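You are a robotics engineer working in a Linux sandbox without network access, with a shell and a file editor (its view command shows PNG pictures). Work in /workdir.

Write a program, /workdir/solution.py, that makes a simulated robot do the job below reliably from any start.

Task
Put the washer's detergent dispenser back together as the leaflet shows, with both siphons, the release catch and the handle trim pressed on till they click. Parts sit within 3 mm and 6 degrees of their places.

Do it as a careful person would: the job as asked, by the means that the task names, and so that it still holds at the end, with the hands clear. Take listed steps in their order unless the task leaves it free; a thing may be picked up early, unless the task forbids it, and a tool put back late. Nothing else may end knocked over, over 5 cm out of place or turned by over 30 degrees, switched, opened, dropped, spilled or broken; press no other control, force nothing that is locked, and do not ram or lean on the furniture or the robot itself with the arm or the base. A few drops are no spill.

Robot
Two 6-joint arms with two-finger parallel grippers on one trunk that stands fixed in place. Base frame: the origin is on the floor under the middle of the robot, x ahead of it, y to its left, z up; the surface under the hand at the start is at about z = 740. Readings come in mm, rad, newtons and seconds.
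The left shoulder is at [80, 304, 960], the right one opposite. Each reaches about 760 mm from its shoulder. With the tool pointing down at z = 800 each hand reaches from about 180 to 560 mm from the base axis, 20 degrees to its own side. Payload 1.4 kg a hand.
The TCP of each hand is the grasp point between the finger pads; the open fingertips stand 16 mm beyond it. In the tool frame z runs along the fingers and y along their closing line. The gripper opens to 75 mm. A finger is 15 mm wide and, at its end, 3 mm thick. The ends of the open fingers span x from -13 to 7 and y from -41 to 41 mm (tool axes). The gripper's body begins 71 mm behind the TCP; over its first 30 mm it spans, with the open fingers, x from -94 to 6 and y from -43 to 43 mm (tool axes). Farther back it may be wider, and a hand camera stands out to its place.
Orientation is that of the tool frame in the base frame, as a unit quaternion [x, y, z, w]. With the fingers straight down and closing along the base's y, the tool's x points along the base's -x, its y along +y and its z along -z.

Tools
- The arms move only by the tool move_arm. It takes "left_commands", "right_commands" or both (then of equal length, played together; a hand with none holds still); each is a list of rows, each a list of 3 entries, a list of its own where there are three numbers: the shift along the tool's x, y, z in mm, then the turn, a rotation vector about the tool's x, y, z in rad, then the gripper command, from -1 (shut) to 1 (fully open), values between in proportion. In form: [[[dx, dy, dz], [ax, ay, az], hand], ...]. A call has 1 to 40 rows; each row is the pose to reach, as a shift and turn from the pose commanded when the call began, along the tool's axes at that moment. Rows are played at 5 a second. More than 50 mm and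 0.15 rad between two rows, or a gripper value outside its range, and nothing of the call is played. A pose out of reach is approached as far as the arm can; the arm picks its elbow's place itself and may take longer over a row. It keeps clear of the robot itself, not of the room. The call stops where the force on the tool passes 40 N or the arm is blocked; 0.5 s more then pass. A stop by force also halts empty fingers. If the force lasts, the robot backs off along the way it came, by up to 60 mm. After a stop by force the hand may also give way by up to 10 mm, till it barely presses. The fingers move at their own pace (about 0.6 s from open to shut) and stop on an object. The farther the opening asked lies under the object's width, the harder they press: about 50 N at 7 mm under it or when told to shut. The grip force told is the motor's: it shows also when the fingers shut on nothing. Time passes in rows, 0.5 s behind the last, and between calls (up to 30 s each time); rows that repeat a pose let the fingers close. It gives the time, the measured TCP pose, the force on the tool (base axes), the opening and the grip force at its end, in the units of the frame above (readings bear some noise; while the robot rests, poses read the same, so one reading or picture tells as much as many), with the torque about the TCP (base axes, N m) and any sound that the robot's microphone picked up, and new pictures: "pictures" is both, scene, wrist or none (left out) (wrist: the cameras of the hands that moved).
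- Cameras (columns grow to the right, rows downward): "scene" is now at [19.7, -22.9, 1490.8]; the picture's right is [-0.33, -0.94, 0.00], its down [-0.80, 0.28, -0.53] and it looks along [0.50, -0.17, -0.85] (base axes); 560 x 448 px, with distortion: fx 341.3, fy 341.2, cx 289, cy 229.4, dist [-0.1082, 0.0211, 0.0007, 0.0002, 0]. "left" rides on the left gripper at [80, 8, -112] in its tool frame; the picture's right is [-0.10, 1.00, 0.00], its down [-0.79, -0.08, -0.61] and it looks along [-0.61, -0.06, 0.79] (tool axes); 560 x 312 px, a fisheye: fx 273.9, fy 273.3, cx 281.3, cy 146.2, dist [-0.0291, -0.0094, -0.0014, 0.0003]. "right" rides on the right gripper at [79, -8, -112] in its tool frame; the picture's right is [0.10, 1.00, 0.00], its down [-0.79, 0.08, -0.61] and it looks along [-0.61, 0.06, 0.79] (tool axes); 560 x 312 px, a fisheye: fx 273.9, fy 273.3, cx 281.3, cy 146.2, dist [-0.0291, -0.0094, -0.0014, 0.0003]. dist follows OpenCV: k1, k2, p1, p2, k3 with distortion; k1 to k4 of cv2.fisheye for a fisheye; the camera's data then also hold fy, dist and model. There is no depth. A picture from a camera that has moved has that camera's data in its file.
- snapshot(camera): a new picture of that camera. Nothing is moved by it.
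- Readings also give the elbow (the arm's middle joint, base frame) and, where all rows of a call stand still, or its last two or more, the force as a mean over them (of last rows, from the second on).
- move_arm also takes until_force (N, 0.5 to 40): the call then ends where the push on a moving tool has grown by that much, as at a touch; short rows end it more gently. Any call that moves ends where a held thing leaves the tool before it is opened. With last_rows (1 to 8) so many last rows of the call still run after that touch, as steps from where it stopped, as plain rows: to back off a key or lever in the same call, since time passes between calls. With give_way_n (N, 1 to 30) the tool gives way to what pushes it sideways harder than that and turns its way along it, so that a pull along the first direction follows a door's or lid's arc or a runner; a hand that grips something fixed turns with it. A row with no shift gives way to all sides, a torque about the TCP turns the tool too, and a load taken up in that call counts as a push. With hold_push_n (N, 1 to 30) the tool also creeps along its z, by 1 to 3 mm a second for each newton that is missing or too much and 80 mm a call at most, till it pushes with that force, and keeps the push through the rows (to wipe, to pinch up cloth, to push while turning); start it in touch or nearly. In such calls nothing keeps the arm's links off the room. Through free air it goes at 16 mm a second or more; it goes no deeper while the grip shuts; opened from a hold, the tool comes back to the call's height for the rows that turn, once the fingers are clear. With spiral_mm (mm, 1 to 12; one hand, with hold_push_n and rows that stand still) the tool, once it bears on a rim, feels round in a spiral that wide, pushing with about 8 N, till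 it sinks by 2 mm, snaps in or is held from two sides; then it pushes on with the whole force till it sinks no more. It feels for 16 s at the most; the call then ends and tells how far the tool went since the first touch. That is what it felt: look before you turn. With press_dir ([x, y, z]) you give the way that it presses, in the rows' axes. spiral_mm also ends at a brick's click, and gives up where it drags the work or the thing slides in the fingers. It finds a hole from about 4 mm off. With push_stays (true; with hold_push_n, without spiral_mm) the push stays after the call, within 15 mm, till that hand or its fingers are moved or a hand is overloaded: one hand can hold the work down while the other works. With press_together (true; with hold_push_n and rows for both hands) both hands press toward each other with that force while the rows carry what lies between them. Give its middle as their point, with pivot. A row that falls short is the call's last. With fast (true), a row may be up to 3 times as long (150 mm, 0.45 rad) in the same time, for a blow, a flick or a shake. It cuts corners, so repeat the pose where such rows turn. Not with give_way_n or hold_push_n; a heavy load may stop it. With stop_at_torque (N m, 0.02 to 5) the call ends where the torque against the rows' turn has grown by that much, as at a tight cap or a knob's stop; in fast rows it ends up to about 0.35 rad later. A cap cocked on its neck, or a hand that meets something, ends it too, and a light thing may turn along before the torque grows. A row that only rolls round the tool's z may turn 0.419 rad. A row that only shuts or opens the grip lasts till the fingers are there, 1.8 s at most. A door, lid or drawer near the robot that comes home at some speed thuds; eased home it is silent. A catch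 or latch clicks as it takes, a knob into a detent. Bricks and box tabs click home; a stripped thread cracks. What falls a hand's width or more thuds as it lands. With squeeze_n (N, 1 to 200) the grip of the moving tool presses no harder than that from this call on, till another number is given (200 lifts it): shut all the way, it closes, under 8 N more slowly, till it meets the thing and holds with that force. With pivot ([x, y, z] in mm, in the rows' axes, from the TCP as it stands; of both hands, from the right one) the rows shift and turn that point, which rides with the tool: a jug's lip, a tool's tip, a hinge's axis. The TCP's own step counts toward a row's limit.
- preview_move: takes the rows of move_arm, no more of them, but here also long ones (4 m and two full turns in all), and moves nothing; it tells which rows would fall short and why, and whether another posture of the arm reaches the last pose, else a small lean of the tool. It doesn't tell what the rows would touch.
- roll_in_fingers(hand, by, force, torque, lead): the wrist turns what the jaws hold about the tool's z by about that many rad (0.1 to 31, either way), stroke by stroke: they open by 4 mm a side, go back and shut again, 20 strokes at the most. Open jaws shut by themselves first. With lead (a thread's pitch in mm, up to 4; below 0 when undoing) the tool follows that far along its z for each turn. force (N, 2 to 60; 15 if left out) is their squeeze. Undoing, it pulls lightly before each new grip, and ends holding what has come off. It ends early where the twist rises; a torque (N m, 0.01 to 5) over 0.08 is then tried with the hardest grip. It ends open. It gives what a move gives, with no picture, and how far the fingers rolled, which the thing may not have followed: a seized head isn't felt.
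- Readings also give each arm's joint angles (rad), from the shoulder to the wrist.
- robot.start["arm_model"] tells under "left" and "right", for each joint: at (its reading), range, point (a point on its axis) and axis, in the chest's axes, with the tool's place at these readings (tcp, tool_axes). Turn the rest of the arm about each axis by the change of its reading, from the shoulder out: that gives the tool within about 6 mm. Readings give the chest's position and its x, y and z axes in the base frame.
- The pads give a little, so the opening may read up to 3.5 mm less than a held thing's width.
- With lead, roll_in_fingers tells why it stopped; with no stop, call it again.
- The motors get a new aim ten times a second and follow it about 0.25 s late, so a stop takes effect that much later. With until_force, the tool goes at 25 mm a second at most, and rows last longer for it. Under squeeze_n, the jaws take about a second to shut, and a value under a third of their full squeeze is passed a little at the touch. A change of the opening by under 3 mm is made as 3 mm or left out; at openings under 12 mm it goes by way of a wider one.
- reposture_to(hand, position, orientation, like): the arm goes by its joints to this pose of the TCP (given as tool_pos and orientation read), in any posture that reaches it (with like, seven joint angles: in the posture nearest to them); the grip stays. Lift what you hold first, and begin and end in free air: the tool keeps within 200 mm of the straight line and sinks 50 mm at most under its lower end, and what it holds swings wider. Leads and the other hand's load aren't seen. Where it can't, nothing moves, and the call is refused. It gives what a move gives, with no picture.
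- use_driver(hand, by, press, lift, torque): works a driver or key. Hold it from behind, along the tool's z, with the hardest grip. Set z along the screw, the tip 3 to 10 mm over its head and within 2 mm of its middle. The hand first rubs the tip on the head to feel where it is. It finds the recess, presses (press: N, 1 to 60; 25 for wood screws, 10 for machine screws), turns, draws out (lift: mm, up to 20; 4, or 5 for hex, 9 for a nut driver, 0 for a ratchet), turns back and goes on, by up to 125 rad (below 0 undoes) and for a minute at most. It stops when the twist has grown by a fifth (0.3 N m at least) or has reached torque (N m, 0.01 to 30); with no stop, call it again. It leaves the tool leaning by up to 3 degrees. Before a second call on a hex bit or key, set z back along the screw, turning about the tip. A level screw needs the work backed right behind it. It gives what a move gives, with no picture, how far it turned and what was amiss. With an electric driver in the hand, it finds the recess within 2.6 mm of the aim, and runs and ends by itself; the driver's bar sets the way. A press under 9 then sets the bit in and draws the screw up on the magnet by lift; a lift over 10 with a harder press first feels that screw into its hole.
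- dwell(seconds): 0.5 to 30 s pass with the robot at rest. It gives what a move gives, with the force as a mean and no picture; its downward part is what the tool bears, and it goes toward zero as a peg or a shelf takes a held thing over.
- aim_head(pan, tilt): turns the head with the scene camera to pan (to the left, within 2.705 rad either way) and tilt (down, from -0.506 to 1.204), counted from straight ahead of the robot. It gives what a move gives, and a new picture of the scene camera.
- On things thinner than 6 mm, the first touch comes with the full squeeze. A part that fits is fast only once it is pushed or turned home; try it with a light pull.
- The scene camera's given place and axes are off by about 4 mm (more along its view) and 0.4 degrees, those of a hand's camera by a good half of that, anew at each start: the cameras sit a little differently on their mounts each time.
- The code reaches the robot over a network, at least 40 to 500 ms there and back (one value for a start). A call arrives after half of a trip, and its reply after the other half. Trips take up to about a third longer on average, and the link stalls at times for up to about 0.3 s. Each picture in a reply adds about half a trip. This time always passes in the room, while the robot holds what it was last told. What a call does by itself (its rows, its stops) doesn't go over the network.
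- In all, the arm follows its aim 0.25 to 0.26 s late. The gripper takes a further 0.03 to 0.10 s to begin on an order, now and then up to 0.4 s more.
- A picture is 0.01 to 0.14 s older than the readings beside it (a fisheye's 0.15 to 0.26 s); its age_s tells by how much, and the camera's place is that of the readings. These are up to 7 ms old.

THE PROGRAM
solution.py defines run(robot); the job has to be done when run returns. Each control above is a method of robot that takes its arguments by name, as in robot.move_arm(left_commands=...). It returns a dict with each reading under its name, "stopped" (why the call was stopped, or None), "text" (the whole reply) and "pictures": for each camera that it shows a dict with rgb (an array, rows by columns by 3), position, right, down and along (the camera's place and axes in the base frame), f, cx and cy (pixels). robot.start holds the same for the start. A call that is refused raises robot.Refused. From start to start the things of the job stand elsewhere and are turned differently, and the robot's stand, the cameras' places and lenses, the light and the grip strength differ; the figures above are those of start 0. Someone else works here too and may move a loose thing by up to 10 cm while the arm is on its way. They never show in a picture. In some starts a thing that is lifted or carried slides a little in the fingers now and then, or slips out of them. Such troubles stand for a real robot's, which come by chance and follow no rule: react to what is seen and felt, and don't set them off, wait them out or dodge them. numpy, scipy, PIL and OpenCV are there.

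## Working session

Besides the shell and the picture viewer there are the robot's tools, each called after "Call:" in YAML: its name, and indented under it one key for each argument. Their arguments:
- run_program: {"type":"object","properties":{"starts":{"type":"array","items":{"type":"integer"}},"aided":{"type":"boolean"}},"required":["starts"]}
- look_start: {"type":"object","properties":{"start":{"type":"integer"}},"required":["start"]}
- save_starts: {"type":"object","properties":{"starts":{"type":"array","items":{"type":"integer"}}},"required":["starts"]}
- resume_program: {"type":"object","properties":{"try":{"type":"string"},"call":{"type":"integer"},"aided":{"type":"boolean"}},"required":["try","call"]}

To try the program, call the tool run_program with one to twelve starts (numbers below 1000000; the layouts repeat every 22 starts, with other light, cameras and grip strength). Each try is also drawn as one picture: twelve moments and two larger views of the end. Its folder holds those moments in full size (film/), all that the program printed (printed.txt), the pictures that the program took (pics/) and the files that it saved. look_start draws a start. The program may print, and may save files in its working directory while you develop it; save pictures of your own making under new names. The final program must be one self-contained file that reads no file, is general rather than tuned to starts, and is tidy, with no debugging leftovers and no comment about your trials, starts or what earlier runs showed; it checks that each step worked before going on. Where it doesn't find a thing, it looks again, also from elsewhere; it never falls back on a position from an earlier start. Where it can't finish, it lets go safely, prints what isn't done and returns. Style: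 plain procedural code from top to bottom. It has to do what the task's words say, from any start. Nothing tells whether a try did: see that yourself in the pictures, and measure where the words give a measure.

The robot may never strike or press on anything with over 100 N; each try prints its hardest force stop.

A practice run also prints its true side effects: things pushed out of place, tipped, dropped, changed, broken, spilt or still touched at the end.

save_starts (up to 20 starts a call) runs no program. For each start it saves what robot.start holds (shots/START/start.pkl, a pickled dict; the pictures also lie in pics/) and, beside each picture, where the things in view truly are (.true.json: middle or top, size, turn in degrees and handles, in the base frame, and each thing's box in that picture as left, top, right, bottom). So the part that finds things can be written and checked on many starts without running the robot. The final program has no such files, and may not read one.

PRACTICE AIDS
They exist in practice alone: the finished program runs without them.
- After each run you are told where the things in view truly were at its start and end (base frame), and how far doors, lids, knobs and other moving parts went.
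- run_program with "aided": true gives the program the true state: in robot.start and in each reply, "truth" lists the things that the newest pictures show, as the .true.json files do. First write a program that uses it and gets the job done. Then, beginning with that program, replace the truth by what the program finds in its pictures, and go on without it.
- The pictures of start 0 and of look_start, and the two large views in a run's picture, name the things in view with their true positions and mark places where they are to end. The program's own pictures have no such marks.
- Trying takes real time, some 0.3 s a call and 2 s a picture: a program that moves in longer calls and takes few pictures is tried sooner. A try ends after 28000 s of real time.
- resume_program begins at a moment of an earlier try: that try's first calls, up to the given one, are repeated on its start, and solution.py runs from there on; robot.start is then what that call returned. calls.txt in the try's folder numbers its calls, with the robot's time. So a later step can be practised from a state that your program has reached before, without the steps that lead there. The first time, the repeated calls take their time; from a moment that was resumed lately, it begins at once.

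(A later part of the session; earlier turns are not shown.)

```bash
cd /workdir && cat src/p1*.py src/p2*.py
```

```text
"""Puts the washer's detergent dispenser together in the order of its leaflet.

Lengths are in mm, poses are 4x4 matrices. Every part has its origin in the middle of its
underside, with x to the right, y to the rear and z up as it sits in the dispenser.
"""
import cv2
import numpy as np
from scipy.linalg import block_diag
from scipy.spatial import ConvexHull
from scipy.spatial.transform import Rotation

TABLE_Z = 740.0
X, Y, Z = np.eye(3)
DEG = np.pi / 180
HALF_TURN = np.diag([-1.0, -1.0, 1.0, 1.0])


# ---------------------------------------------------------------- poses

def turn(vector):
    return Rotation.from_rotvec(vector).as_matrix()


def pose(place=(0, 0, 0), axes=np.eye(3)):
    place, axes = np.asarray(place, float), np.asarray(axes, float)
    T = np.zeros(np.broadcast_shapes(place.shape[:-1], axes.shape[:-2]) + (4, 4))
    T[..., :3, :3], T[..., :3, 3], T[..., 3, 3] = axes, place, 1
    return T


def inv(T):
    return np.linalg.inv(T)


def apply(T, points):
    return np.asarray(points, float) @ np.swapaxes(T[..., :3, :3], -1, -2) + (T[:3, 3] if T.ndim == 2 else T[..., None, :3, 3])


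def unit(v):
    return v / (np.linalg.norm(v, axis=-1, keepdims=True) + 1e-12)


def to_pose(step):
    return pose(step[:3], turn(step[3:]))


def to_step(T):
    return np.r_[T[:3, 3], Rotation.from_matrix(T[:3, :3]).as_rotvec()]


def shifted(T, by):
    return pose(by) @ T


def turned(T, vector, about):
    R = turn(vector)
    return pose(about - R @ about, R) @ T


def angle_between(a, b):
    return np.arccos(np.clip(np.sum(unit(a) * unit(b), -1), -1, 1))


def aligning(a, b):
    """The smallest turn that takes direction a to direction b."""
    return unit(np.cross(a, b)) * angle_between(a, b)


# ---------------------------------------------------------------- the arms

SIDE = {'left': 1.0, 'right': -1.0}
OTHER = {'left': 'right', 'right': 'left'}
DOWN = np.diag([-1.0, 1.0, -1.0])
JOINT_LOW = np.array([-2.58, -1.535, 0.035, -1.535, 0.035, -2.059])
JOINT_HIGH = np.array([3.01, 2.059, 3.054, 1.535, 3.106, 2.059])
JOINT_STIFFNESS = np.array([80, 105, 48, 9, 9, 9]) * 1e3  # N mm per rad
UPPER_ARM, FOREARM, FOREARM_RISE, WRIST_LINK, SHOULDER_OUT = 264.0, 245.0, 60.0, 74.0, 20.0
WRIST_IN_TOOL = np.array([-44.0, 0.0, -166.3])


def arm_base(hand):
    return np.array([60.0, 300.0 * SIDE[hand], 960.0])


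def joints_for(hand, T, errors=0):
    """Joint angles for tool poses, less their errors, and the room left to the nearest limit (below 0: out of reach)."""
    s, R = SIDE[hand], T[..., :3, :3]
    wrist = T[..., :3, 3] + R @ WRIST_IN_TOOL - arm_base(hand)
    swing = np.arctan2(wrist[..., 1], wrist[..., 0])
    cos, sin, along = np.cos(swing), np.sin(swing), R[..., 2]
    lean = np.arctan2(along[..., 0] * cos + along[..., 1] * sin, -along[..., 2])
    aside = np.arcsin(np.clip(along[..., 1] * cos - along[..., 0] * sin, -1, 1))
    out = np.hypot(wrist[..., 0], wrist[..., 1]) - SHOULDER_OUT - WRIST_LINK * np.sin(lean)
    up = wrist[..., 2] + WRIST_LINK * np.cos(lean)
    a, b, span = UPPER_ARM, np.hypot(FOREARM, FOREARM_RISE), np.hypot(out, up)
    bend = np.arccos(np.clip((span ** 2 - a * a - b * b) / (2 * a * b), -1, 0.99))
    shoulder = np.arctan2(out, up) - np.arctan2(b * np.sin(bend), a + b * np.cos(bend))
    elbow = bend + np.arctan2(FOREARM_RISE, FOREARM)
    level = -np.stack([np.cos(lean) * cos, np.cos(lean) * sin, np.sin(lean)], -1)
    roll = np.arctan2(np.sum(np.cross(level, R[..., 0]) * along, -1), np.sum(level * R[..., 0], -1))
    q = np.stack([-s * swing, shoulder, elbow, np.pi - lean - shoulder - elbow, np.pi / 2 + s * aside, -s * roll], -1) - errors
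    return q, np.minimum(np.minimum(q - JOINT_LOW, JOINT_HIGH - q).min(-1), (a + b - span) / 100)


def arm_points(hand, q):
    """Shoulder, elbow and the two wrist points, with the tool's axes."""
    s = SIDE[hand]
    swing, fore, lean = -s * q[0], q[1] + q[2], np.pi - q[1] - q[2] - q[3]
    out = np.cumsum([SHOULDER_OUT, UPPER_ARM * np.sin(q[1]), FOREARM * np.sin(fore) - FOREARM_RISE * np.cos(fore),
                     WRIST_LINK * np.sin(lean)])
    up = np.cumsum([0, UPPER_ARM * np.cos(q[1]), FOREARM * np.cos(fore) + FOREARM_RISE * np.sin(fore),
                    -WRIST_LINK * np.cos(lean)])
    points = arm_base(hand) + np.stack([out * np.cos(swing), out * np.sin(swing), up], 1)
    return points, turn(Z * swing) @ turn(-Y * lean) @ turn(X * s * (q[4] - np.pi / 2)) @ DOWN @ turn(-Z * s * q[5])


def tool_for(hand, q):
    points, R = arm_points(hand, q)
    return pose(points[-1] - R @ WRIST_IN_TOOL, R)


# ---------------------------------------------------------------- shapes

def within(boxes, points):
    return ((points[:, None] > boxes[:, 0::2]) & (points[:, None] < boxes[:, 1::2])).all(-1).any(-1)


def skin(box, spacing):
    """Points all over the surface of a box."""
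    ticks = [np.linspace(low, high, int((high - low) / spacing) + 2) for low, high in np.reshape(box, (3, 2))]
    faces = [np.meshgrid(*[t[[0, -1]] if i == k else t for i, t in enumerate(ticks)]) for k in range(3)]
    return np.unique(np.concatenate([np.stack(face, -1).reshape(-1, 3) for face in faces]), axis=0)


def solid(boxes=(), cylinders=(), spacing=2.0, most=99):
    """A shape of boxes (x, x, y, y, z, z) and upright cylinders (x, y, radius, z, z).

    Its edges are sampled as rows of point, direction and the normals of the two faces that meet there.
    """
    boxes, cylinders = np.array(boxes, float).reshape(-1, 6), np.array(cylinders, float).reshape(-1, 5)
    edges, axes = [], np.eye(3)
    for box in boxes:
        for k in range(3):
            u, v, length = (k + 1) % 3, (k + 2) % 3, box[2 * k + 1] - box[2 * k]
            count = np.clip(int(length / spacing), 3, most) if length > 3.5 else 0
            for t in box[2 * k] + length * (np.arange(count) + 0.5) / max(count, 1):
                for i, j in np.ndindex(2, 2):
                    point = axes[k] * t + axes[u] * box[2 * u + i] + axes[v] * box[2 * v + j]
                    edges.append([point, axes[k], axes[u] * (2 * i - 1), axes[v] * (2 * j - 1)])
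    for x, y, radius, low, high in cylinders:
        for a in np.linspace(0, 2 * np.pi, int(2 * np.pi * radius / spacing), endpoint=False):
            out = np.array([np.cos(a), np.sin(a), 0])
            edges += [[out * radius + (x, y, z), np.cross(Z, out), out, Z * up] for z, up in ((low, -1), (high, 1))]
    edges = np.array(edges)
    cores = np.array([[x - r * 0.7, x + r * 0.7, y - r * 0.7, y + r * 0.7, low, high] for x, y, r, low, high in cylinders])
    hulls = np.array([[x - r, x + r, y - r, y + r, low, high] for x, y, r, low, high in cylinders])
    opaque, bulk = np.vstack([boxes, cores.reshape(-1, 6)]), np.vstack([boxes, hulls.reshape(-1, 6)])
    point, a, b = edges[:, 0], edges[:, 2] * 0.15, edges[:, 3] * 0.15
    buried = within(opaque, point + a + b) | within(opaque, point + a - b) | within(opaque, point - a + b)
    corners = np.concatenate([skin(box, 1e3) for box in bulk])
    return {'edges': edges[~buried], 'cylinders': cylinders, 'opaque': opaque, 'bulk': bulk, 'spacing': spacing,
            'corners': corners, 'skin': np.concatenate([skin(box, 1.4) for box in bulk]),
            'middle': (corners.min(0) + corners.max(0)) / 2, 'size': np.ptp(corners, axis=0)}


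def dispenser_boxes():
    boxes = [(-78, 78, -95, -92, 0, 50), (-78, 78, 92, 95, 0, 50), (-78, 78, -95, 95, 0, 3), (-56.25, -32.25, 73, 92, 0, 40)]
    boxes += [(x - 1.5, x + 1.5, -95, 95, 0, 50) for x in (-76.5, -12, 34, 76.5)]
    for x in (-55, 55):
        boxes += [(x - 7.5, x - 5.5, -93, -80, 0, 50), (x + 5.5, x + 7.5, -93, -80, 0, 50), (x - 7.5, x + 7.5, -82, -80, 0, 50)]
    return boxes


def plate_boxes(width):
    return [(-width / 2, width / 2, -2, 2, 0, 44.5), (-11, 11, -2, 2, 43, 65)]


def rest_boxes():
    walls = [(x - 19, x + 19, y - 1.5, y + 1.5, 5, 20) for x in (-50, 50) for y in (-49, -41)]
    return [(-100, 100, -65, 65, 0, 6)] + walls + [(x - 8, x + 8, y - 1.5, y + 1.5, 5, 20) for x in (-75, 75) for y in (28, 52)]


def panel_boxes():
    hooks = [box for x in (-55, 55) for box in ((x - 4, x + 4, 7, 21, 50, 56.5), (x - 4, x + 4, 13, 21, 26.5, 51))]
    return [(-95, 95, -8, 8, 0, 66)] + hooks


# A finger in the tool's frame: rows of z, the x of its back and its thickness. Its front is at x = 7.
FINGER = np.array([(16, -4, 2), (12.4, -7.6, 2.3), (4.4, -15, 3.8), (-3.6, -20.7, 5.2), (-13.6, -27, 7.1), (-25.6, -34.7, 12.2),
                   (-38, -56, 20), (-50, -98, 28), (-68, -98, 31)])
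PALM = np.array([(-98, 8, -50, 50, -100, -64), (-76, -12, -32, 32, -200, -100)], float)


def finger_corners(opening, sign, rows):
    return np.array([(x, sign * (opening / 2 + out), z) for z, back, thick in rows for x in (back, 7.2) for out in (0, thick)])


def open_fingers():
    """The edges by which the hand's camera sees the outline of its open fingers."""
    edges = []
    for sign in (-1, 1):
        for (z0, back0, thick0), (z1, back1, thick1) in zip(FINGER[1:5], FINGER[2:6]):
            inner = np.array([(back0, sign * 37.5, z0), (back1, sign * 37.5, z1)]), -sign * Y, unit(-X + 0.8 * Z)
            outer = np.array([(7.2, sign * (37.5 + thick0), z0), (7.2, sign * (37.5 + thick1), z1)]), X, sign * Y
            for ends, a, b in (inner, outer):
                edges += [[point, unit(ends[1] - ends[0]), a, b] for point in np.linspace(*ends, 9, endpoint=False)]
    return {'edges': np.array(edges), 'cylinders': [], 'opaque': np.zeros((0, 6)), 'middle': np.zeros(3), 'size': 1e3}


POSTS = [(11, 52, 4.5, 3, 35), (55.25, 56, 4.5, 3, 35)]
SHAPE = {
    'dispenser': solid(dispenser_boxes(), POSTS, 3.0),
    'blue siphon': solid((), [(0, 0, 9, 0, 35)], 1.5),
    'green siphon': solid((), [(0, 0, 9, 0, 35)], 1.5),
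    'softener cover': solid([(-24.5, 24.5, -45, 45, 6, 9), (-20.5, 20.5, -42, 42, 0, 7), (-3, 3, -20, 20, 8, 26)]),
    'release catch': solid([(-15, 15, -9.5, 9.5, 0, 22)], (), 1.5),
    'gel flap': solid(plate_boxes(60), (), 1.0, 20),
    'bleach baffle': solid(plate_boxes(38), (), 1.0, 20),
    'front panel': solid(panel_boxes(), [(x, 0, 2.5, 65, 73) for x in (-35, 35)], 1.5, 20),
    'handle trim': solid([(-55, 55, -8, 8, 0, 14)], (), 1.2, 24),
    'rest': solid(rest_boxes(), (), 4.0),
    'leaflet': solid([(-210, 210, 0, 4, 0, 297)], (), 8.0),
    'fingers': open_fingers(),
}
# The ways a thing can rest: the direction in its own frame that then points up, first as it is usually found.
RESTS = {'dispenser': [Z], 'rest': [Z], 'leaflet': [(0, -0.5, 0.866)], 'blue siphon': [X, Z, -Z], 'green siphon': [X, Z, -Z],
         'softener cover': [Z, (0.62, 0, -0.785)], 'release catch': [Z, X, Y, -X, -Y, -Z], 'gel flap': [Z, Y], 'bleach baffle': [Z, Y],
         'front panel': [Z, Y, -Y, (0, -0.9, 0.44)], 'handle trim': [Z]}
SIPHONS, PLATES = ('blue siphon', 'green siphon'), ('gel flap', 'bleach baffle')
ROUNDING = {'release catch': 1.5, 'blue siphon': 1.5, 'green siphon': 1.5, 'gel flap': 3.0, 'bleach baffle': 3.0}
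HUES = {'blue siphon': (95, 155), 'gel flap': (160, 197), 'green siphon': (198, 250), 'bleach baffle': (270, 328),
        'release catch': (335, 385), 'softener cover': (35, 88)}

# The parts in the leaflet's order: their seat in the dispenser, how far above it they meet their guide,
# and how far off in x and y they still slip into that guide.
PARTS = {
    'blue siphon': ((11, 52, 7.5), 27.5, (1.1, 1.1)),
    'green siphon': ((55.25, 56, 7.5), 27.5, (1.1, 1.1)),
    'softener cover': ((11, 49, 44), 6, (1.3, 1.5)),
    'release catch': ((-44.25, 81.3, 40), 9, (1.0, 1.0)),
    'gel flap': ((-44.25, 45, 3), 47, (2.0, 1.0)),
    'bleach baffle': ((55.25, 12, 3), 47, (2.0, 1.0)),
    'front panel': ((0, -103.6, 1.5), 22, (1.5, 1.1)),
    'handle trim': ((0, -103.8, 67.5), 7, (1.0, 0.9)),
}
HOLLOW = SIPHONS + ('release catch',)
CLICKING = HOLLOW + ('handle trim',)
# Where the fingers can hold a thing: the point between their pads, their closing line, the width there, and a cost.
SIPHON_HOLDS = [((0, 0, z), (np.cos(a), np.sin(a), 0), 18, 0) for z in (31, 22) for a in np.arange(6) * np.pi / 6] + [((0, 0, 4), Y, 18, 0)]
PLATE_HOLDS = [((0, 0, 57), Y, 4, 0), ((0, 0, 56), X, 22, 0.6), ((0, 0, 60), X, 22, 1.0)]
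LYING_PANEL_HOLDS = [((x, 18, 53), X, 8, 5) for x in (-55, 55)] + [((x, 0, 33), Z, 66, 2 + abs(x) / 40) for x in (-80, 0, 80)]
HOLDS = {
    'dispenser': [((-12, y, 39), X, 4, (y / 50) ** 2) for y in (-70, -50, -25, 24, 68)],
    'blue siphon': SIPHON_HOLDS,
    'green siphon': SIPHON_HOLDS,
    'softener cover': [((0, y, 20), X, 6, abs(y) / 40) for y in (-12, 0, 12)] + [((0, 0, 20), Y, 40, 0.4)],
    'release catch': [((0, 0, z), axis, width, 0) for z in (17, 11, 5) for axis, width in ((X, 30), (Y, 19))],
    'gel flap': PLATE_HOLDS,
    'bleach baffle': PLATE_HOLDS,
    'front panel': [((x, 0, z), Y, 16, (x / 60) ** 2) for x in (-80, -20, 0, 20, 80) for z in (60, 50)] + LYING_PANEL_HOLDS,
    'handle trim': [((x, 0, 9), Y, 16, (x / 35) ** 2) for x in (-40, -20, 0, 20, 40)],
}
# By how many degrees the fingers may meet a loose thing askew: about the vertical, and about the thing's length.
SKEWS = {'softener cover': ((0, 15, 30), (0, 15, 30)), 'release catch': ((0, 10, 20), (0, 15, 30)),
         'blue siphon': ((0, 15, 30), (0, 15, 30)), 'green siphon': ((0, 15, 30), (0, 15, 30)),
         'front panel': ((0, 10), (0, 10, 20, 30)), 'handle trim': ((0, 12, 25, 40), (0, 10, 20))}
```

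```bash
cd /workdir && cat src/p3*.py src/p4*.py
```

```text
# ---------------------------------------------------------------- pictures

BLOOM = 0.4  # pixels by which glare and blur may widen or narrow an outline all round
SHRINK = 0.6  # mm by which gloss and rounded edges may make a thing look smaller or larger


def project(view, points):
    """Pixels of points given in the camera's frame."""
    k, x, y, z = view['dist'], points[..., 0], points[..., 1], points[..., 2]
    if view['model'] == 'fisheye':
        r = np.hypot(x, y) + 1e-9
        t = np.minimum(np.arctan2(r, z), 1.5)
        scale = t * (1 + t ** 2 * (k[0] + t ** 2 * (k[1] + t ** 2 * (k[2] + t ** 2 * k[3])))) / r
        a, b = x * scale, y * scale
    else:
        x, y = np.clip(x / np.maximum(z, 1), -2, 2), np.clip(y / np.maximum(z, 1), -2, 2)
        r = x * x + y * y
        scale = 1 + r * (k[0] + r * (k[1] + r * k[4]))
        a = x * scale + 2 * k[2] * x * y + k[3] * (r + 2 * x * x)
        b = y * scale + 2 * k[3] * x * y + k[2] * (r + 2 * y * y)
    return np.stack([view['f'] * a + view['cx'], view['fy'] * b + view['cy']], -1)


def rays(view, pixels):
    """Directions in the camera's frame in which the pixels look."""
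    matrix = np.array([[view['f'], 0, view['cx']], [0, view['fy'], view['cy']], [0, 0, 1]])
    undistort = cv2.fisheye.undistortPoints if view['model'] == 'fisheye' else cv2.undistortPoints
    flat = undistort(np.array(pixels, float).reshape(-1, 1, 2), matrix, np.array(view['dist'], float))[:, 0]
    return unit(np.c_[flat, np.ones(len(flat))]).reshape(np.shape(pixels)[:-1] + (3,))


def sample(image, pixels):
    flat = pixels.reshape(-1, 2).astype(np.float32)
    grid = np.pad(flat, ((0, 500 - len(flat) % 500), (0, 0))).reshape(-1, 500, 2)
    values = cv2.remap(image, grid, None, cv2.INTER_LINEAR, borderMode=cv2.BORDER_REPLICATE)
    return values.reshape((-1,) + image.shape[2:])[:len(flat)].reshape(pixels.shape[:-1] + image.shape[2:])


def in_picture(view, pixels, border=4):
    rows, columns = view['rgb'].shape[:2]
    fits = (pixels > border).all(-1) & (pixels[..., 0] < columns - 1 - border) & (pixels[..., 1] < rows - 1 - border)
    if view['model'] == 'fisheye':
        fits &= np.linalg.norm(pixels - (view['cx'], view['cy']), axis=-1) < 265
    return fits


def make_view(picture):
    """A picture with its camera's pose and its colours balanced on the grey gripper or on the white things."""
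    view = dict(picture, maps={}, screens=[])
    axes = np.array([picture['right'], picture['down'], picture['along']]).T
    view['pose'] = pose(picture['position'], Rotation.from_matrix(axes).as_matrix())
    view['colour'] = rgb = picture['rgb'].astype(np.float32)
    if picture['model'] == 'fisheye':
        neutral = rgb[-40:-10, 220:340].reshape(-1, 3).mean(0)
    else:
        pixels = rgb.reshape(-1, 3)
        pixels = pixels[pixels.max(1) < 252]
        neutral = np.median(pixels[pixels.sum(1) >= np.percentile(pixels.sum(1), 85)], 0)
    view['log'] = np.log(cv2.GaussianBlur(rgb, (0, 0), 0.5) * (neutral.mean() / neutral).astype(np.float32) + 8)
    return view


def likeness(view, name):
    """A map that is about 1 higher on the named thing than around it."""
    if name not in view['maps']:
        log = view['log']
        a, b = log[..., 0] - log[..., 1], log[..., 2] - log[..., 1]
        strength = np.hypot(a, b)
        if name in HUES:
            low, high = HUES[name]
            off = np.abs((np.degrees(np.arctan2(b, a)) - (low + high) / 2 + 180) % 360 - 180) - (high - low) / 2
            value = np.clip((strength - (0.33 if name == 'blue siphon' else 0.2)) / 0.35, 0, 1) * np.clip(1 - off / 8, 0, 1)
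        elif name == 'fingers':
            value = -log.mean(2) / 0.3
        elif name == 'front panel':
            value = (0.45 * log[..., 1] + 2.2 * np.clip(a - b, -0.5, 0.05) - 2 * np.clip(strength - 0.35, 0, 0.4)) / 0.5
        else:
            value = (log[..., 1] + 1.2 * np.clip(a - b, -0.5, 0.05) - 2 * np.clip(strength - 0.35, 0, 0.4)) / 0.5
        view['maps'][name] = value.astype(np.float32)
    return view['maps'][name]


def ray_hits(boxes, starts, ways, reach, grow=-0.05):
    ways = np.where(np.abs(ways) < 1e-9, 1e-9, ways)[:, None]
    t1, t2 = (boxes[:, 0::2] - grow - starts[:, None]) / ways, (boxes[:, 1::2] + grow - starts[:, None]) / ways
    enter, leave = np.minimum(t1, t2).max(-1), np.maximum(t1, t2).min(-1)
    return ((enter < leave) & (leave > 0) & (enter < reach)).any(1)


def screened(view, thing, points):
    """Which points of a thing (both in the camera's frame) lie behind the fingers, other things or what rides on it."""
    hidden = np.zeros(len(points), bool)
    for kind, T, body in view['screens']:
        T = inv(thing @ T) if kind == 'rider' else T
        eye, local = T[:3, 3], apply(T, points)
        if kind != 'planes':
            hidden |= ray_hits(body, local + unit(eye - local) * 2.5, eye - local, 1, 1.2)
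        else:
            start, rate = local @ body[:, :3].T + body[:, 3] - 0.8, (eye - local) @ body[:, :3].T
            t = -start / np.where(np.abs(rate) < 1e-9, 1e-9, rate)
            enter, leave = np.where(rate < 0, t, 0).max(1), np.where(rate >= 0, t, 1).min(1)
            hidden |= np.maximum(enter, 0) < np.minimum(leave, 1)
    return hidden


def outline(view, name, T):
    """The edges in sight of a thing at pose T in the camera's frame.

    Gives their points (the thing's frame), pixels, normals in the picture, whether the thing's likeness
    falls off along that normal, and the share of its edges that is in sight.
    """
    shape, eye = SHAPE[name], inv(T)[:3, 3]
    edges = [shape['edges']]
    for x, y, radius, low, high in shape['cylinders']:
        toward = np.array([eye[0] - x, eye[1] - y, 0])
        spread = np.arccos(min(1, radius / np.linalg.norm(toward)))
        for sign in (-1, 1):
            out = turn(Z * sign * spread) @ unit(toward)
            edges.append([[out * radius + (x, y, z), Z, unit(toward), 2 * out - unit(toward)]
                          for z in np.arange(low + 2, high - 1.9, shape['spacing'] * 0.7)])
    point, along, a, b = np.concatenate(edges).transpose(1, 0, 2)
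    sight = unit(eye - point)
    face_a, face_b = np.sum(sight * a, 1), np.sum(sight * b, 1)
    keep = (np.maximum(face_a, face_b) > 0.12) & ~ray_hits(shape['opaque'], point, eye - point, 1)
    out = a + b
    if name == 'dispenser':
        out = np.where(a[:, 2:] > 0.5, b, a)
        keep &= (np.maximum(a[:, 2], b[:, 2]) > 0.5) & (point[:, 2] > 38)
        border = np.ones(len(point), bool)
    else:
        border = (face_a * face_b <= 0) & ~ray_hits(shape['opaque'], point + out * 0.8, -sight, 1e3)
        if name == 'handle trim':
            top = np.where(a[:, 2] > 0.5, face_a, np.where(b[:, 2] > 0.5, face_b, -1)) > 0.12
            out, border, keep = np.where(a[:, 2:] > 0.5, b, a), top, keep & top
    if name in ROUNDING:
        square = np.abs(np.sum(a * b, 1)) < 0.01
        rounded = np.abs(along[:, 1]) > 0.5 if name in PLATES else square & (np.minimum(a[:, 2], b[:, 2]) > -0.5)
        bulge = unit(np.abs(face_b)[:, None] * a + np.abs(face_a)[:, None] * b) - a - b
        point, keep = point + ROUNDING[name] * bulge * rounded[:, None], keep & (border | ~rounded)
    point, along, out, border = point[keep], along[keep], out[keep], border[keep]
    seen = apply(T, point)
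    pixel = project(view, seen)
    tangent = project(view, apply(T, point + along * 0.1)) - pixel
    normal = unit(tangent[:, ::-1] * (-1, 1))
    normal *= np.where(np.sum((project(view, apply(T, point + out * 0.1)) - pixel) * normal, 1) < 0, -1, 1)[:, None]
    clear = in_picture(view, pixel) & ~screened(view, T, seen)
    return point[clear], pixel[clear], normal[clear], border[clear], clear.sum() / max(len(clear), 1)


def either_way(view, name):
    """Whether the thing may be lighter or darker than what is behind it, as the white panel is from close by."""
    return name == 'front panel' and view['model'] == 'fisheye'


def contrast(view, name, pixel, normal, shifts, blur):
    """How well an outline parts the thing's likeness from its surroundings, for each shift in the picture."""
    key = (name, blur)
    if key not in view['maps']:
        view['maps'][key] = cv2.GaussianBlur(likeness(view, name), (0, 0), blur)
    image, at, gap = view['maps'][key], pixel + shifts[:, None], normal * (0.7 + blur)
    drop = (sample(image, at - gap) - sample(image, at + gap)) / 0.6
    return np.clip(np.maximum(drop, -1.5 * drop) if either_way(view, name) else drop, -0.5, 1).mean(1)


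def search(view, name, guesses, stiffness, reach, step=2.0):
    """Slides each guess (camera frame) by up to reach pixels, on the way that a stiffness matrix makes easiest.

    Gives rows of score, slid pose and guess, best first.
    """
    line = np.arange(-np.ceil(reach / step), np.ceil(reach / step) + 1) * step
    shifts = np.stack(np.meshgrid(line, line), -1).reshape(-1, 2)
    found = []
    for T in guesses:
        _, pixel, normal, border, share = outline(view, name, T)
        pixel, normal = (pixel, normal) if either_way(view, name) else (pixel[border], normal[border])
        if len(pixel) < 8:
            continue
        some = np.linspace(0, len(pixel) - 1, min(len(pixel), 140)).astype(int)
        scores = contrast(view, name, pixel[some], normal[some], shifts, step * 0.5)
        scores -= 0.04 * np.sum((shifts / (reach + step)) ** 2, 1)
        centre = apply(T, SHAPE[name]['middle'])
        ray = rays(view, project(view, centre) + shifts[scores.argmax()])
        slide = ray * (ray @ stiffness @ centre) / (ray @ stiffness @ ray) - centre
        found.append((scores.max() * min(1, 0.4 + 1.5 * share), shifted(T, slide), T))
    return sorted(found, key=lambda item: -item[0])


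def edge_offsets(view, name, pixel, normal, border, reach):
    """For each edge point the distance along its normal to the edge in the picture, and a weight."""
    steps = np.arange(-reach - 1, reach + 1.01, 0.5)
    line = pixel[:, None] + steps[:, None] * normal[:, None]
    aside = (normal[:, ::-1] * (-0.8, 0.8))[:, None]
    colour = sum(sample(view['colour'], line + k * aside) for k in (-1, 0, 1)) / 3
    slope = np.linalg.norm(colour[:, 2:] - colour[:, :-2], axis=2) / 1.73
    line, steps = line[:, 1:-1], steps[1:-1]
    like = likeness(view, name)
    inner, outer = sample(like, line - 1.8 * normal[:, None]), sample(like, line + 1.8 * normal[:, None])
    trust = np.clip((inner - outer) / 0.4, 0, 1)
    crease = np.clip(np.minimum(inner, outer) * 2, 0, 1) if name in HUES else np.ones_like(inner)
    trust = np.where(border[:, None], trust, 0.6 * crease * (reach < 2.6))
    trust = np.maximum(trust, 0.6 * either_way(view, name))
    peak = (slope[:, 1:-1] > slope[:, :-2]) & (slope[:, 1:-1] >= slope[:, 2:])
    merit = np.where(peak, np.sqrt(slope * 1.0)[:, 1:-1] * trust[:, 1:-1], 0) * np.exp(-0.5 * (steps[1:-1] / reach) ** 2)
    rows, best = np.arange(len(pixel)), merit.argmax(1) + 1
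    before, top, after = slope[rows, best - 1], slope[rows, best], slope[rows, best + 1]
    offset = steps[best] + np.clip(0.25 * (before - after) / np.minimum(before - 2 * top + after, -1e-6), -0.5, 0.5)
    return offset, np.clip((top - 2.5) / 12, 0, 1) * trust[rows, best] * (merit.max(1) > 0)


def refine(view, name, T, prior, information, reaches=(5, 4, 3, 2, 2, 1.5)):
    """Fits the thing's edges to the picture, held toward a prior pose (information: about the thing's own axes).

    Gives the pose in the camera's frame, the share of its border that fits, and what the picture tells of the pose.
    """
    fit, told = 0.0, np.zeros((6, 6))
    for reach in reaches:
        point, pixel, normal, border, in_sight = outline(view, name, T)
        if border.sum() < 8:
            return T, 0.0, told
        offset, weight = edge_offsets(view, name, pixel, normal, border, reach)
        nudges = np.diag([0.1, 0.1, 0.1, 0.002, 0.002, 0.002])
        rates = np.stack([np.sum((project(view, apply(T @ to_pose(n), point)) - pixel) * normal, 1) / n.sum() for n in nudges], 1)
        nearer = rates[:, :3] @ (inv(T)[:3, 3] - SHAPE[name]['middle'])
        rates, held = np.c_[rates, border * BLOOM, nearer * SHRINK / np.median(SHAPE[name]['size'])], block_diag(information, 1, 1)
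        away, step = np.r_[to_step(inv(prior) @ T), 0, 0], np.zeros(8)
        for width in (reach * 0.6, reach * 0.4, reach * 0.25, max(0.35, reach * 0.15)):
            miss = offset - rates @ step
            share = weight / (1 + (miss / width) ** 2) ** 1.5 / (0.5 + 0.25 * reach) ** 2
            told = rates.T @ (rates * share[:, None])
            step = np.linalg.solve(told + held, rates.T @ (share * offset) - held @ away)
        T, told = T @ to_pose(step[:6]), told[:6, :6]
        fit = np.mean((np.abs(offset - rates @ step) < 0.8)[border] * np.clip(weight[border] * 3, 0, 1))
    return T, fit * (1 if name == 'dispenser' else min(1, 0.3 + 2 * in_sight)), told


def spread(millimetres, degrees, frame=np.eye(4)):
    """Information matrix for standard deviations along and about the axes of a frame, given in the thing's own."""
    into = np.kron(np.eye(2), frame[:3, :3].T)
    into[:3, 3:] = frame[:3, :3].T @ np.cross(np.eye(3), frame[:3, 3]).T
    return into.T @ np.diag(1 / np.r_[np.broadcast_to(millimetres, 3), np.broadcast_to(degrees, 3) * DEG] ** 2) @ into


def gripper_screens(camera_in_tool, opening):
    screens = [('boxes', camera_in_tool, PALM)]
    for sign in (-1, 1):
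        for rows in (slice(0, 5), slice(4, 7), slice(6, 9)):
            planes = np.unique(ConvexHull(finger_corners(opening, sign, FINGER[rows])).equations.round(5), axis=0)
            screens.append(('planes', camera_in_tool, planes))
    return screens


# ---------------------------------------------------------------- moving

hands = {'left': {}, 'right': {}}
heard = {'click': False}


def true_pose_at(hand, read, drift=None):
    """Where the tool truly is at a reading; the drift is an offset of each joint and a shift of the whole arm."""
    drift = hands[hand]['drift'] if drift is None else drift
    return shifted(tool_for(hand, joints_for(hand, read)[0] + drift[:6]), drift[6:])


def reading_for(hand, T):
    return tool_for(hand, room_to_move(hand, T)[0])


def room_to_move(hand, T):
    """The joint angles for true tool poses, and the room left to the nearest limit."""
    drift = hands[hand]['drift']
    return joints_for(hand, shifted(T, -drift[6:]), drift[:6])


def within_reach(hand, T):
    """A true pose, drawn in a little where it lies at the very end of the arm's reach."""
    nearer = shifted(T, unit((arm_base(hand) - T[:3, 3]) * (1, 1, 0)) * np.arange(20)[:, None])
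    return nearer[np.argmax(room_to_move(hand, nearer)[1] > 0.04)]


def tool(hand):
    return true_pose_at(hand, hands[hand]['read'])


def note(reply):
    for hand, state in hands.items():
        if hand + '_tool_pos' in reply:
            state['read'] = pose(reply[hand + '_tool_pos'], Rotation.from_quat(reply[hand + '_orientation']).as_matrix())
            state['width'], state['joints'] = reply[hand + '_gripper_width'], reply[hand + '_joint angles']
    sounds = str(reply.get('heard'))
    heard['click'] = (heard['click'] or 'snap' in sounds or 'click' in sounds) and 'pop' not in sounds
    return reply


def take_aim(robot, hand):
    """Commands the pose where the hand is, for after a move that fell short nothing tells what is commanded."""
    state = hands[hand]
    state['aim'] = shifted(state['read'], Z * 3)
    try:
        note(robot.reposture_to(hand=hand, position=state['aim'][:3, 3].tolist(), like=list(state['joints']),
                                orientation=Rotation.from_matrix(state['aim'][:3, :3]).as_quat().tolist()))
    except robot.Refused:
        LOG('reposture refused')  # DEV
        state['aim'] = state['read']


def play(robot, hand, path, pictures='none'):
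    """Sends the hand along poses as its motors read them; gives the last reply."""
    state = hands[hand]
    for first in range(0, len(path), 40):
        part = path[first:first + 40]
        steps = [to_step(inv(state['aim']) @ T) for T in part]
        rows = [[step[:3].tolist(), step[3:].tolist(), float(np.clip(state['opening'] / 37.5 - 1, -1, 1))] for step in steps]
        wanted = pictures if first + 40 >= len(path) else 'none'
        reply = note(robot.move_arm(**{hand + '_commands': rows}, pictures=wanted))
        globals()['SENT'] = part[-1]; SAID(hand, reply)  # DEV
        state['aim'] = part[-1]
        state['short'] = bool(reply['stopped']) or 'out of reach' in reply['text']
        if state['short']:
            take_aim(robot, hand)
            return dict(reply, pictures={})
    return reply


def line(hand, start, end, pace):
    """Poses on the straight way between two poses, pace mm apart, or closer where the joints have to turn far."""
    step = to_step(inv(start) @ end)
    turns = np.abs(joints_for(hand, end)[0] - joints_for(hand, start)[0]).max()
    count = int(max(np.linalg.norm(step[:3]), 200 * np.linalg.norm(step[3:]), 200 * turns) / pace) + 1
    return [start @ to_pose(step * (k + 1) / count) for k in range(count)]


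def arc(hand, start, end):
    """Poses on the way between two poses on which all joints turn evenly, easing in and out."""
    first, last = joints_for(hand, start)[0], joints_for(hand, end)[0]
    fine = np.array([tool_for(hand, q) for q in np.linspace(first, last, 13)])
    steps = np.array([to_step(inv(a) @ b) for a, b in zip(fine, fine[1:])])
    longest = max(np.linalg.norm(steps[:, :3], axis=1).max() / 32, np.linalg.norm(steps[:, 3:], axis=1).max() / 0.1)
    share = np.linspace(0, 1, int(12 * longest * 1.3) + 2)[1:]
    share = 0.4 * share + 0.6 * share ** 2 * (3 - 2 * share)
    return [tool_for(hand, first + (last - first) * u) for u in share]


def lag(hand):
    """What turns a true pose near the present one into the pose to command for it."""
    return hands[hand]['aim'] @ inv(tool(hand))


def slide(robot, hand, target, pace=12.0, pictures='none'):
    """Moves the tool straight from where it truly is to a true pose."""
    path = line(hand, hands[hand]['aim'], lag(hand) @ target, pace)
    return play(robot, hand, path + path[-1:], pictures)


def lower(robot, hand, depth, pace=3.0):
    """Lowers the aim straight down; the soft arm presses on whatever stops it. Gives how far the hand sank."""
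    state = hands[hand]
    level, path = state['read'][2, 3], line(hand, state['aim'], shifted(state['aim'], -Z * depth), pace)
    play(robot, hand, path + path[-1:] * 2)
    return level - state['read'][2, 3]


def touch_down(robot, hand, steps):
    """Lowers the hand by small steps till something holds it up."""
    for _ in range(steps):
        if lower(robot, hand, 4) < 1.5:
            break


def bear(robot, hand, force):
    """Makes the soft arm, held up where it is, bear with a force at its fingertips; gives the force that it feels."""
    state = hands[hand]
    q = joints_for(hand, state['read'])[0]
    levers = np.array([apply(tool_for(hand, q + nudge) - tool_for(hand, q), Z * 12) / 1e-4 for nudge in np.eye(6) * 1e-4])
    target = tool_for(hand, q + levers @ force / JOINT_STIFFNESS)
    return np.array(play(robot, hand, line(hand, state['aim'], target, 5) + [target] * 2)[hand + '_force'])


def set_jaws(robot, hand, opening):
    hands[hand]['opening'] = opening
    play(robot, hand, [hands[hand]['aim']] * 6)
```

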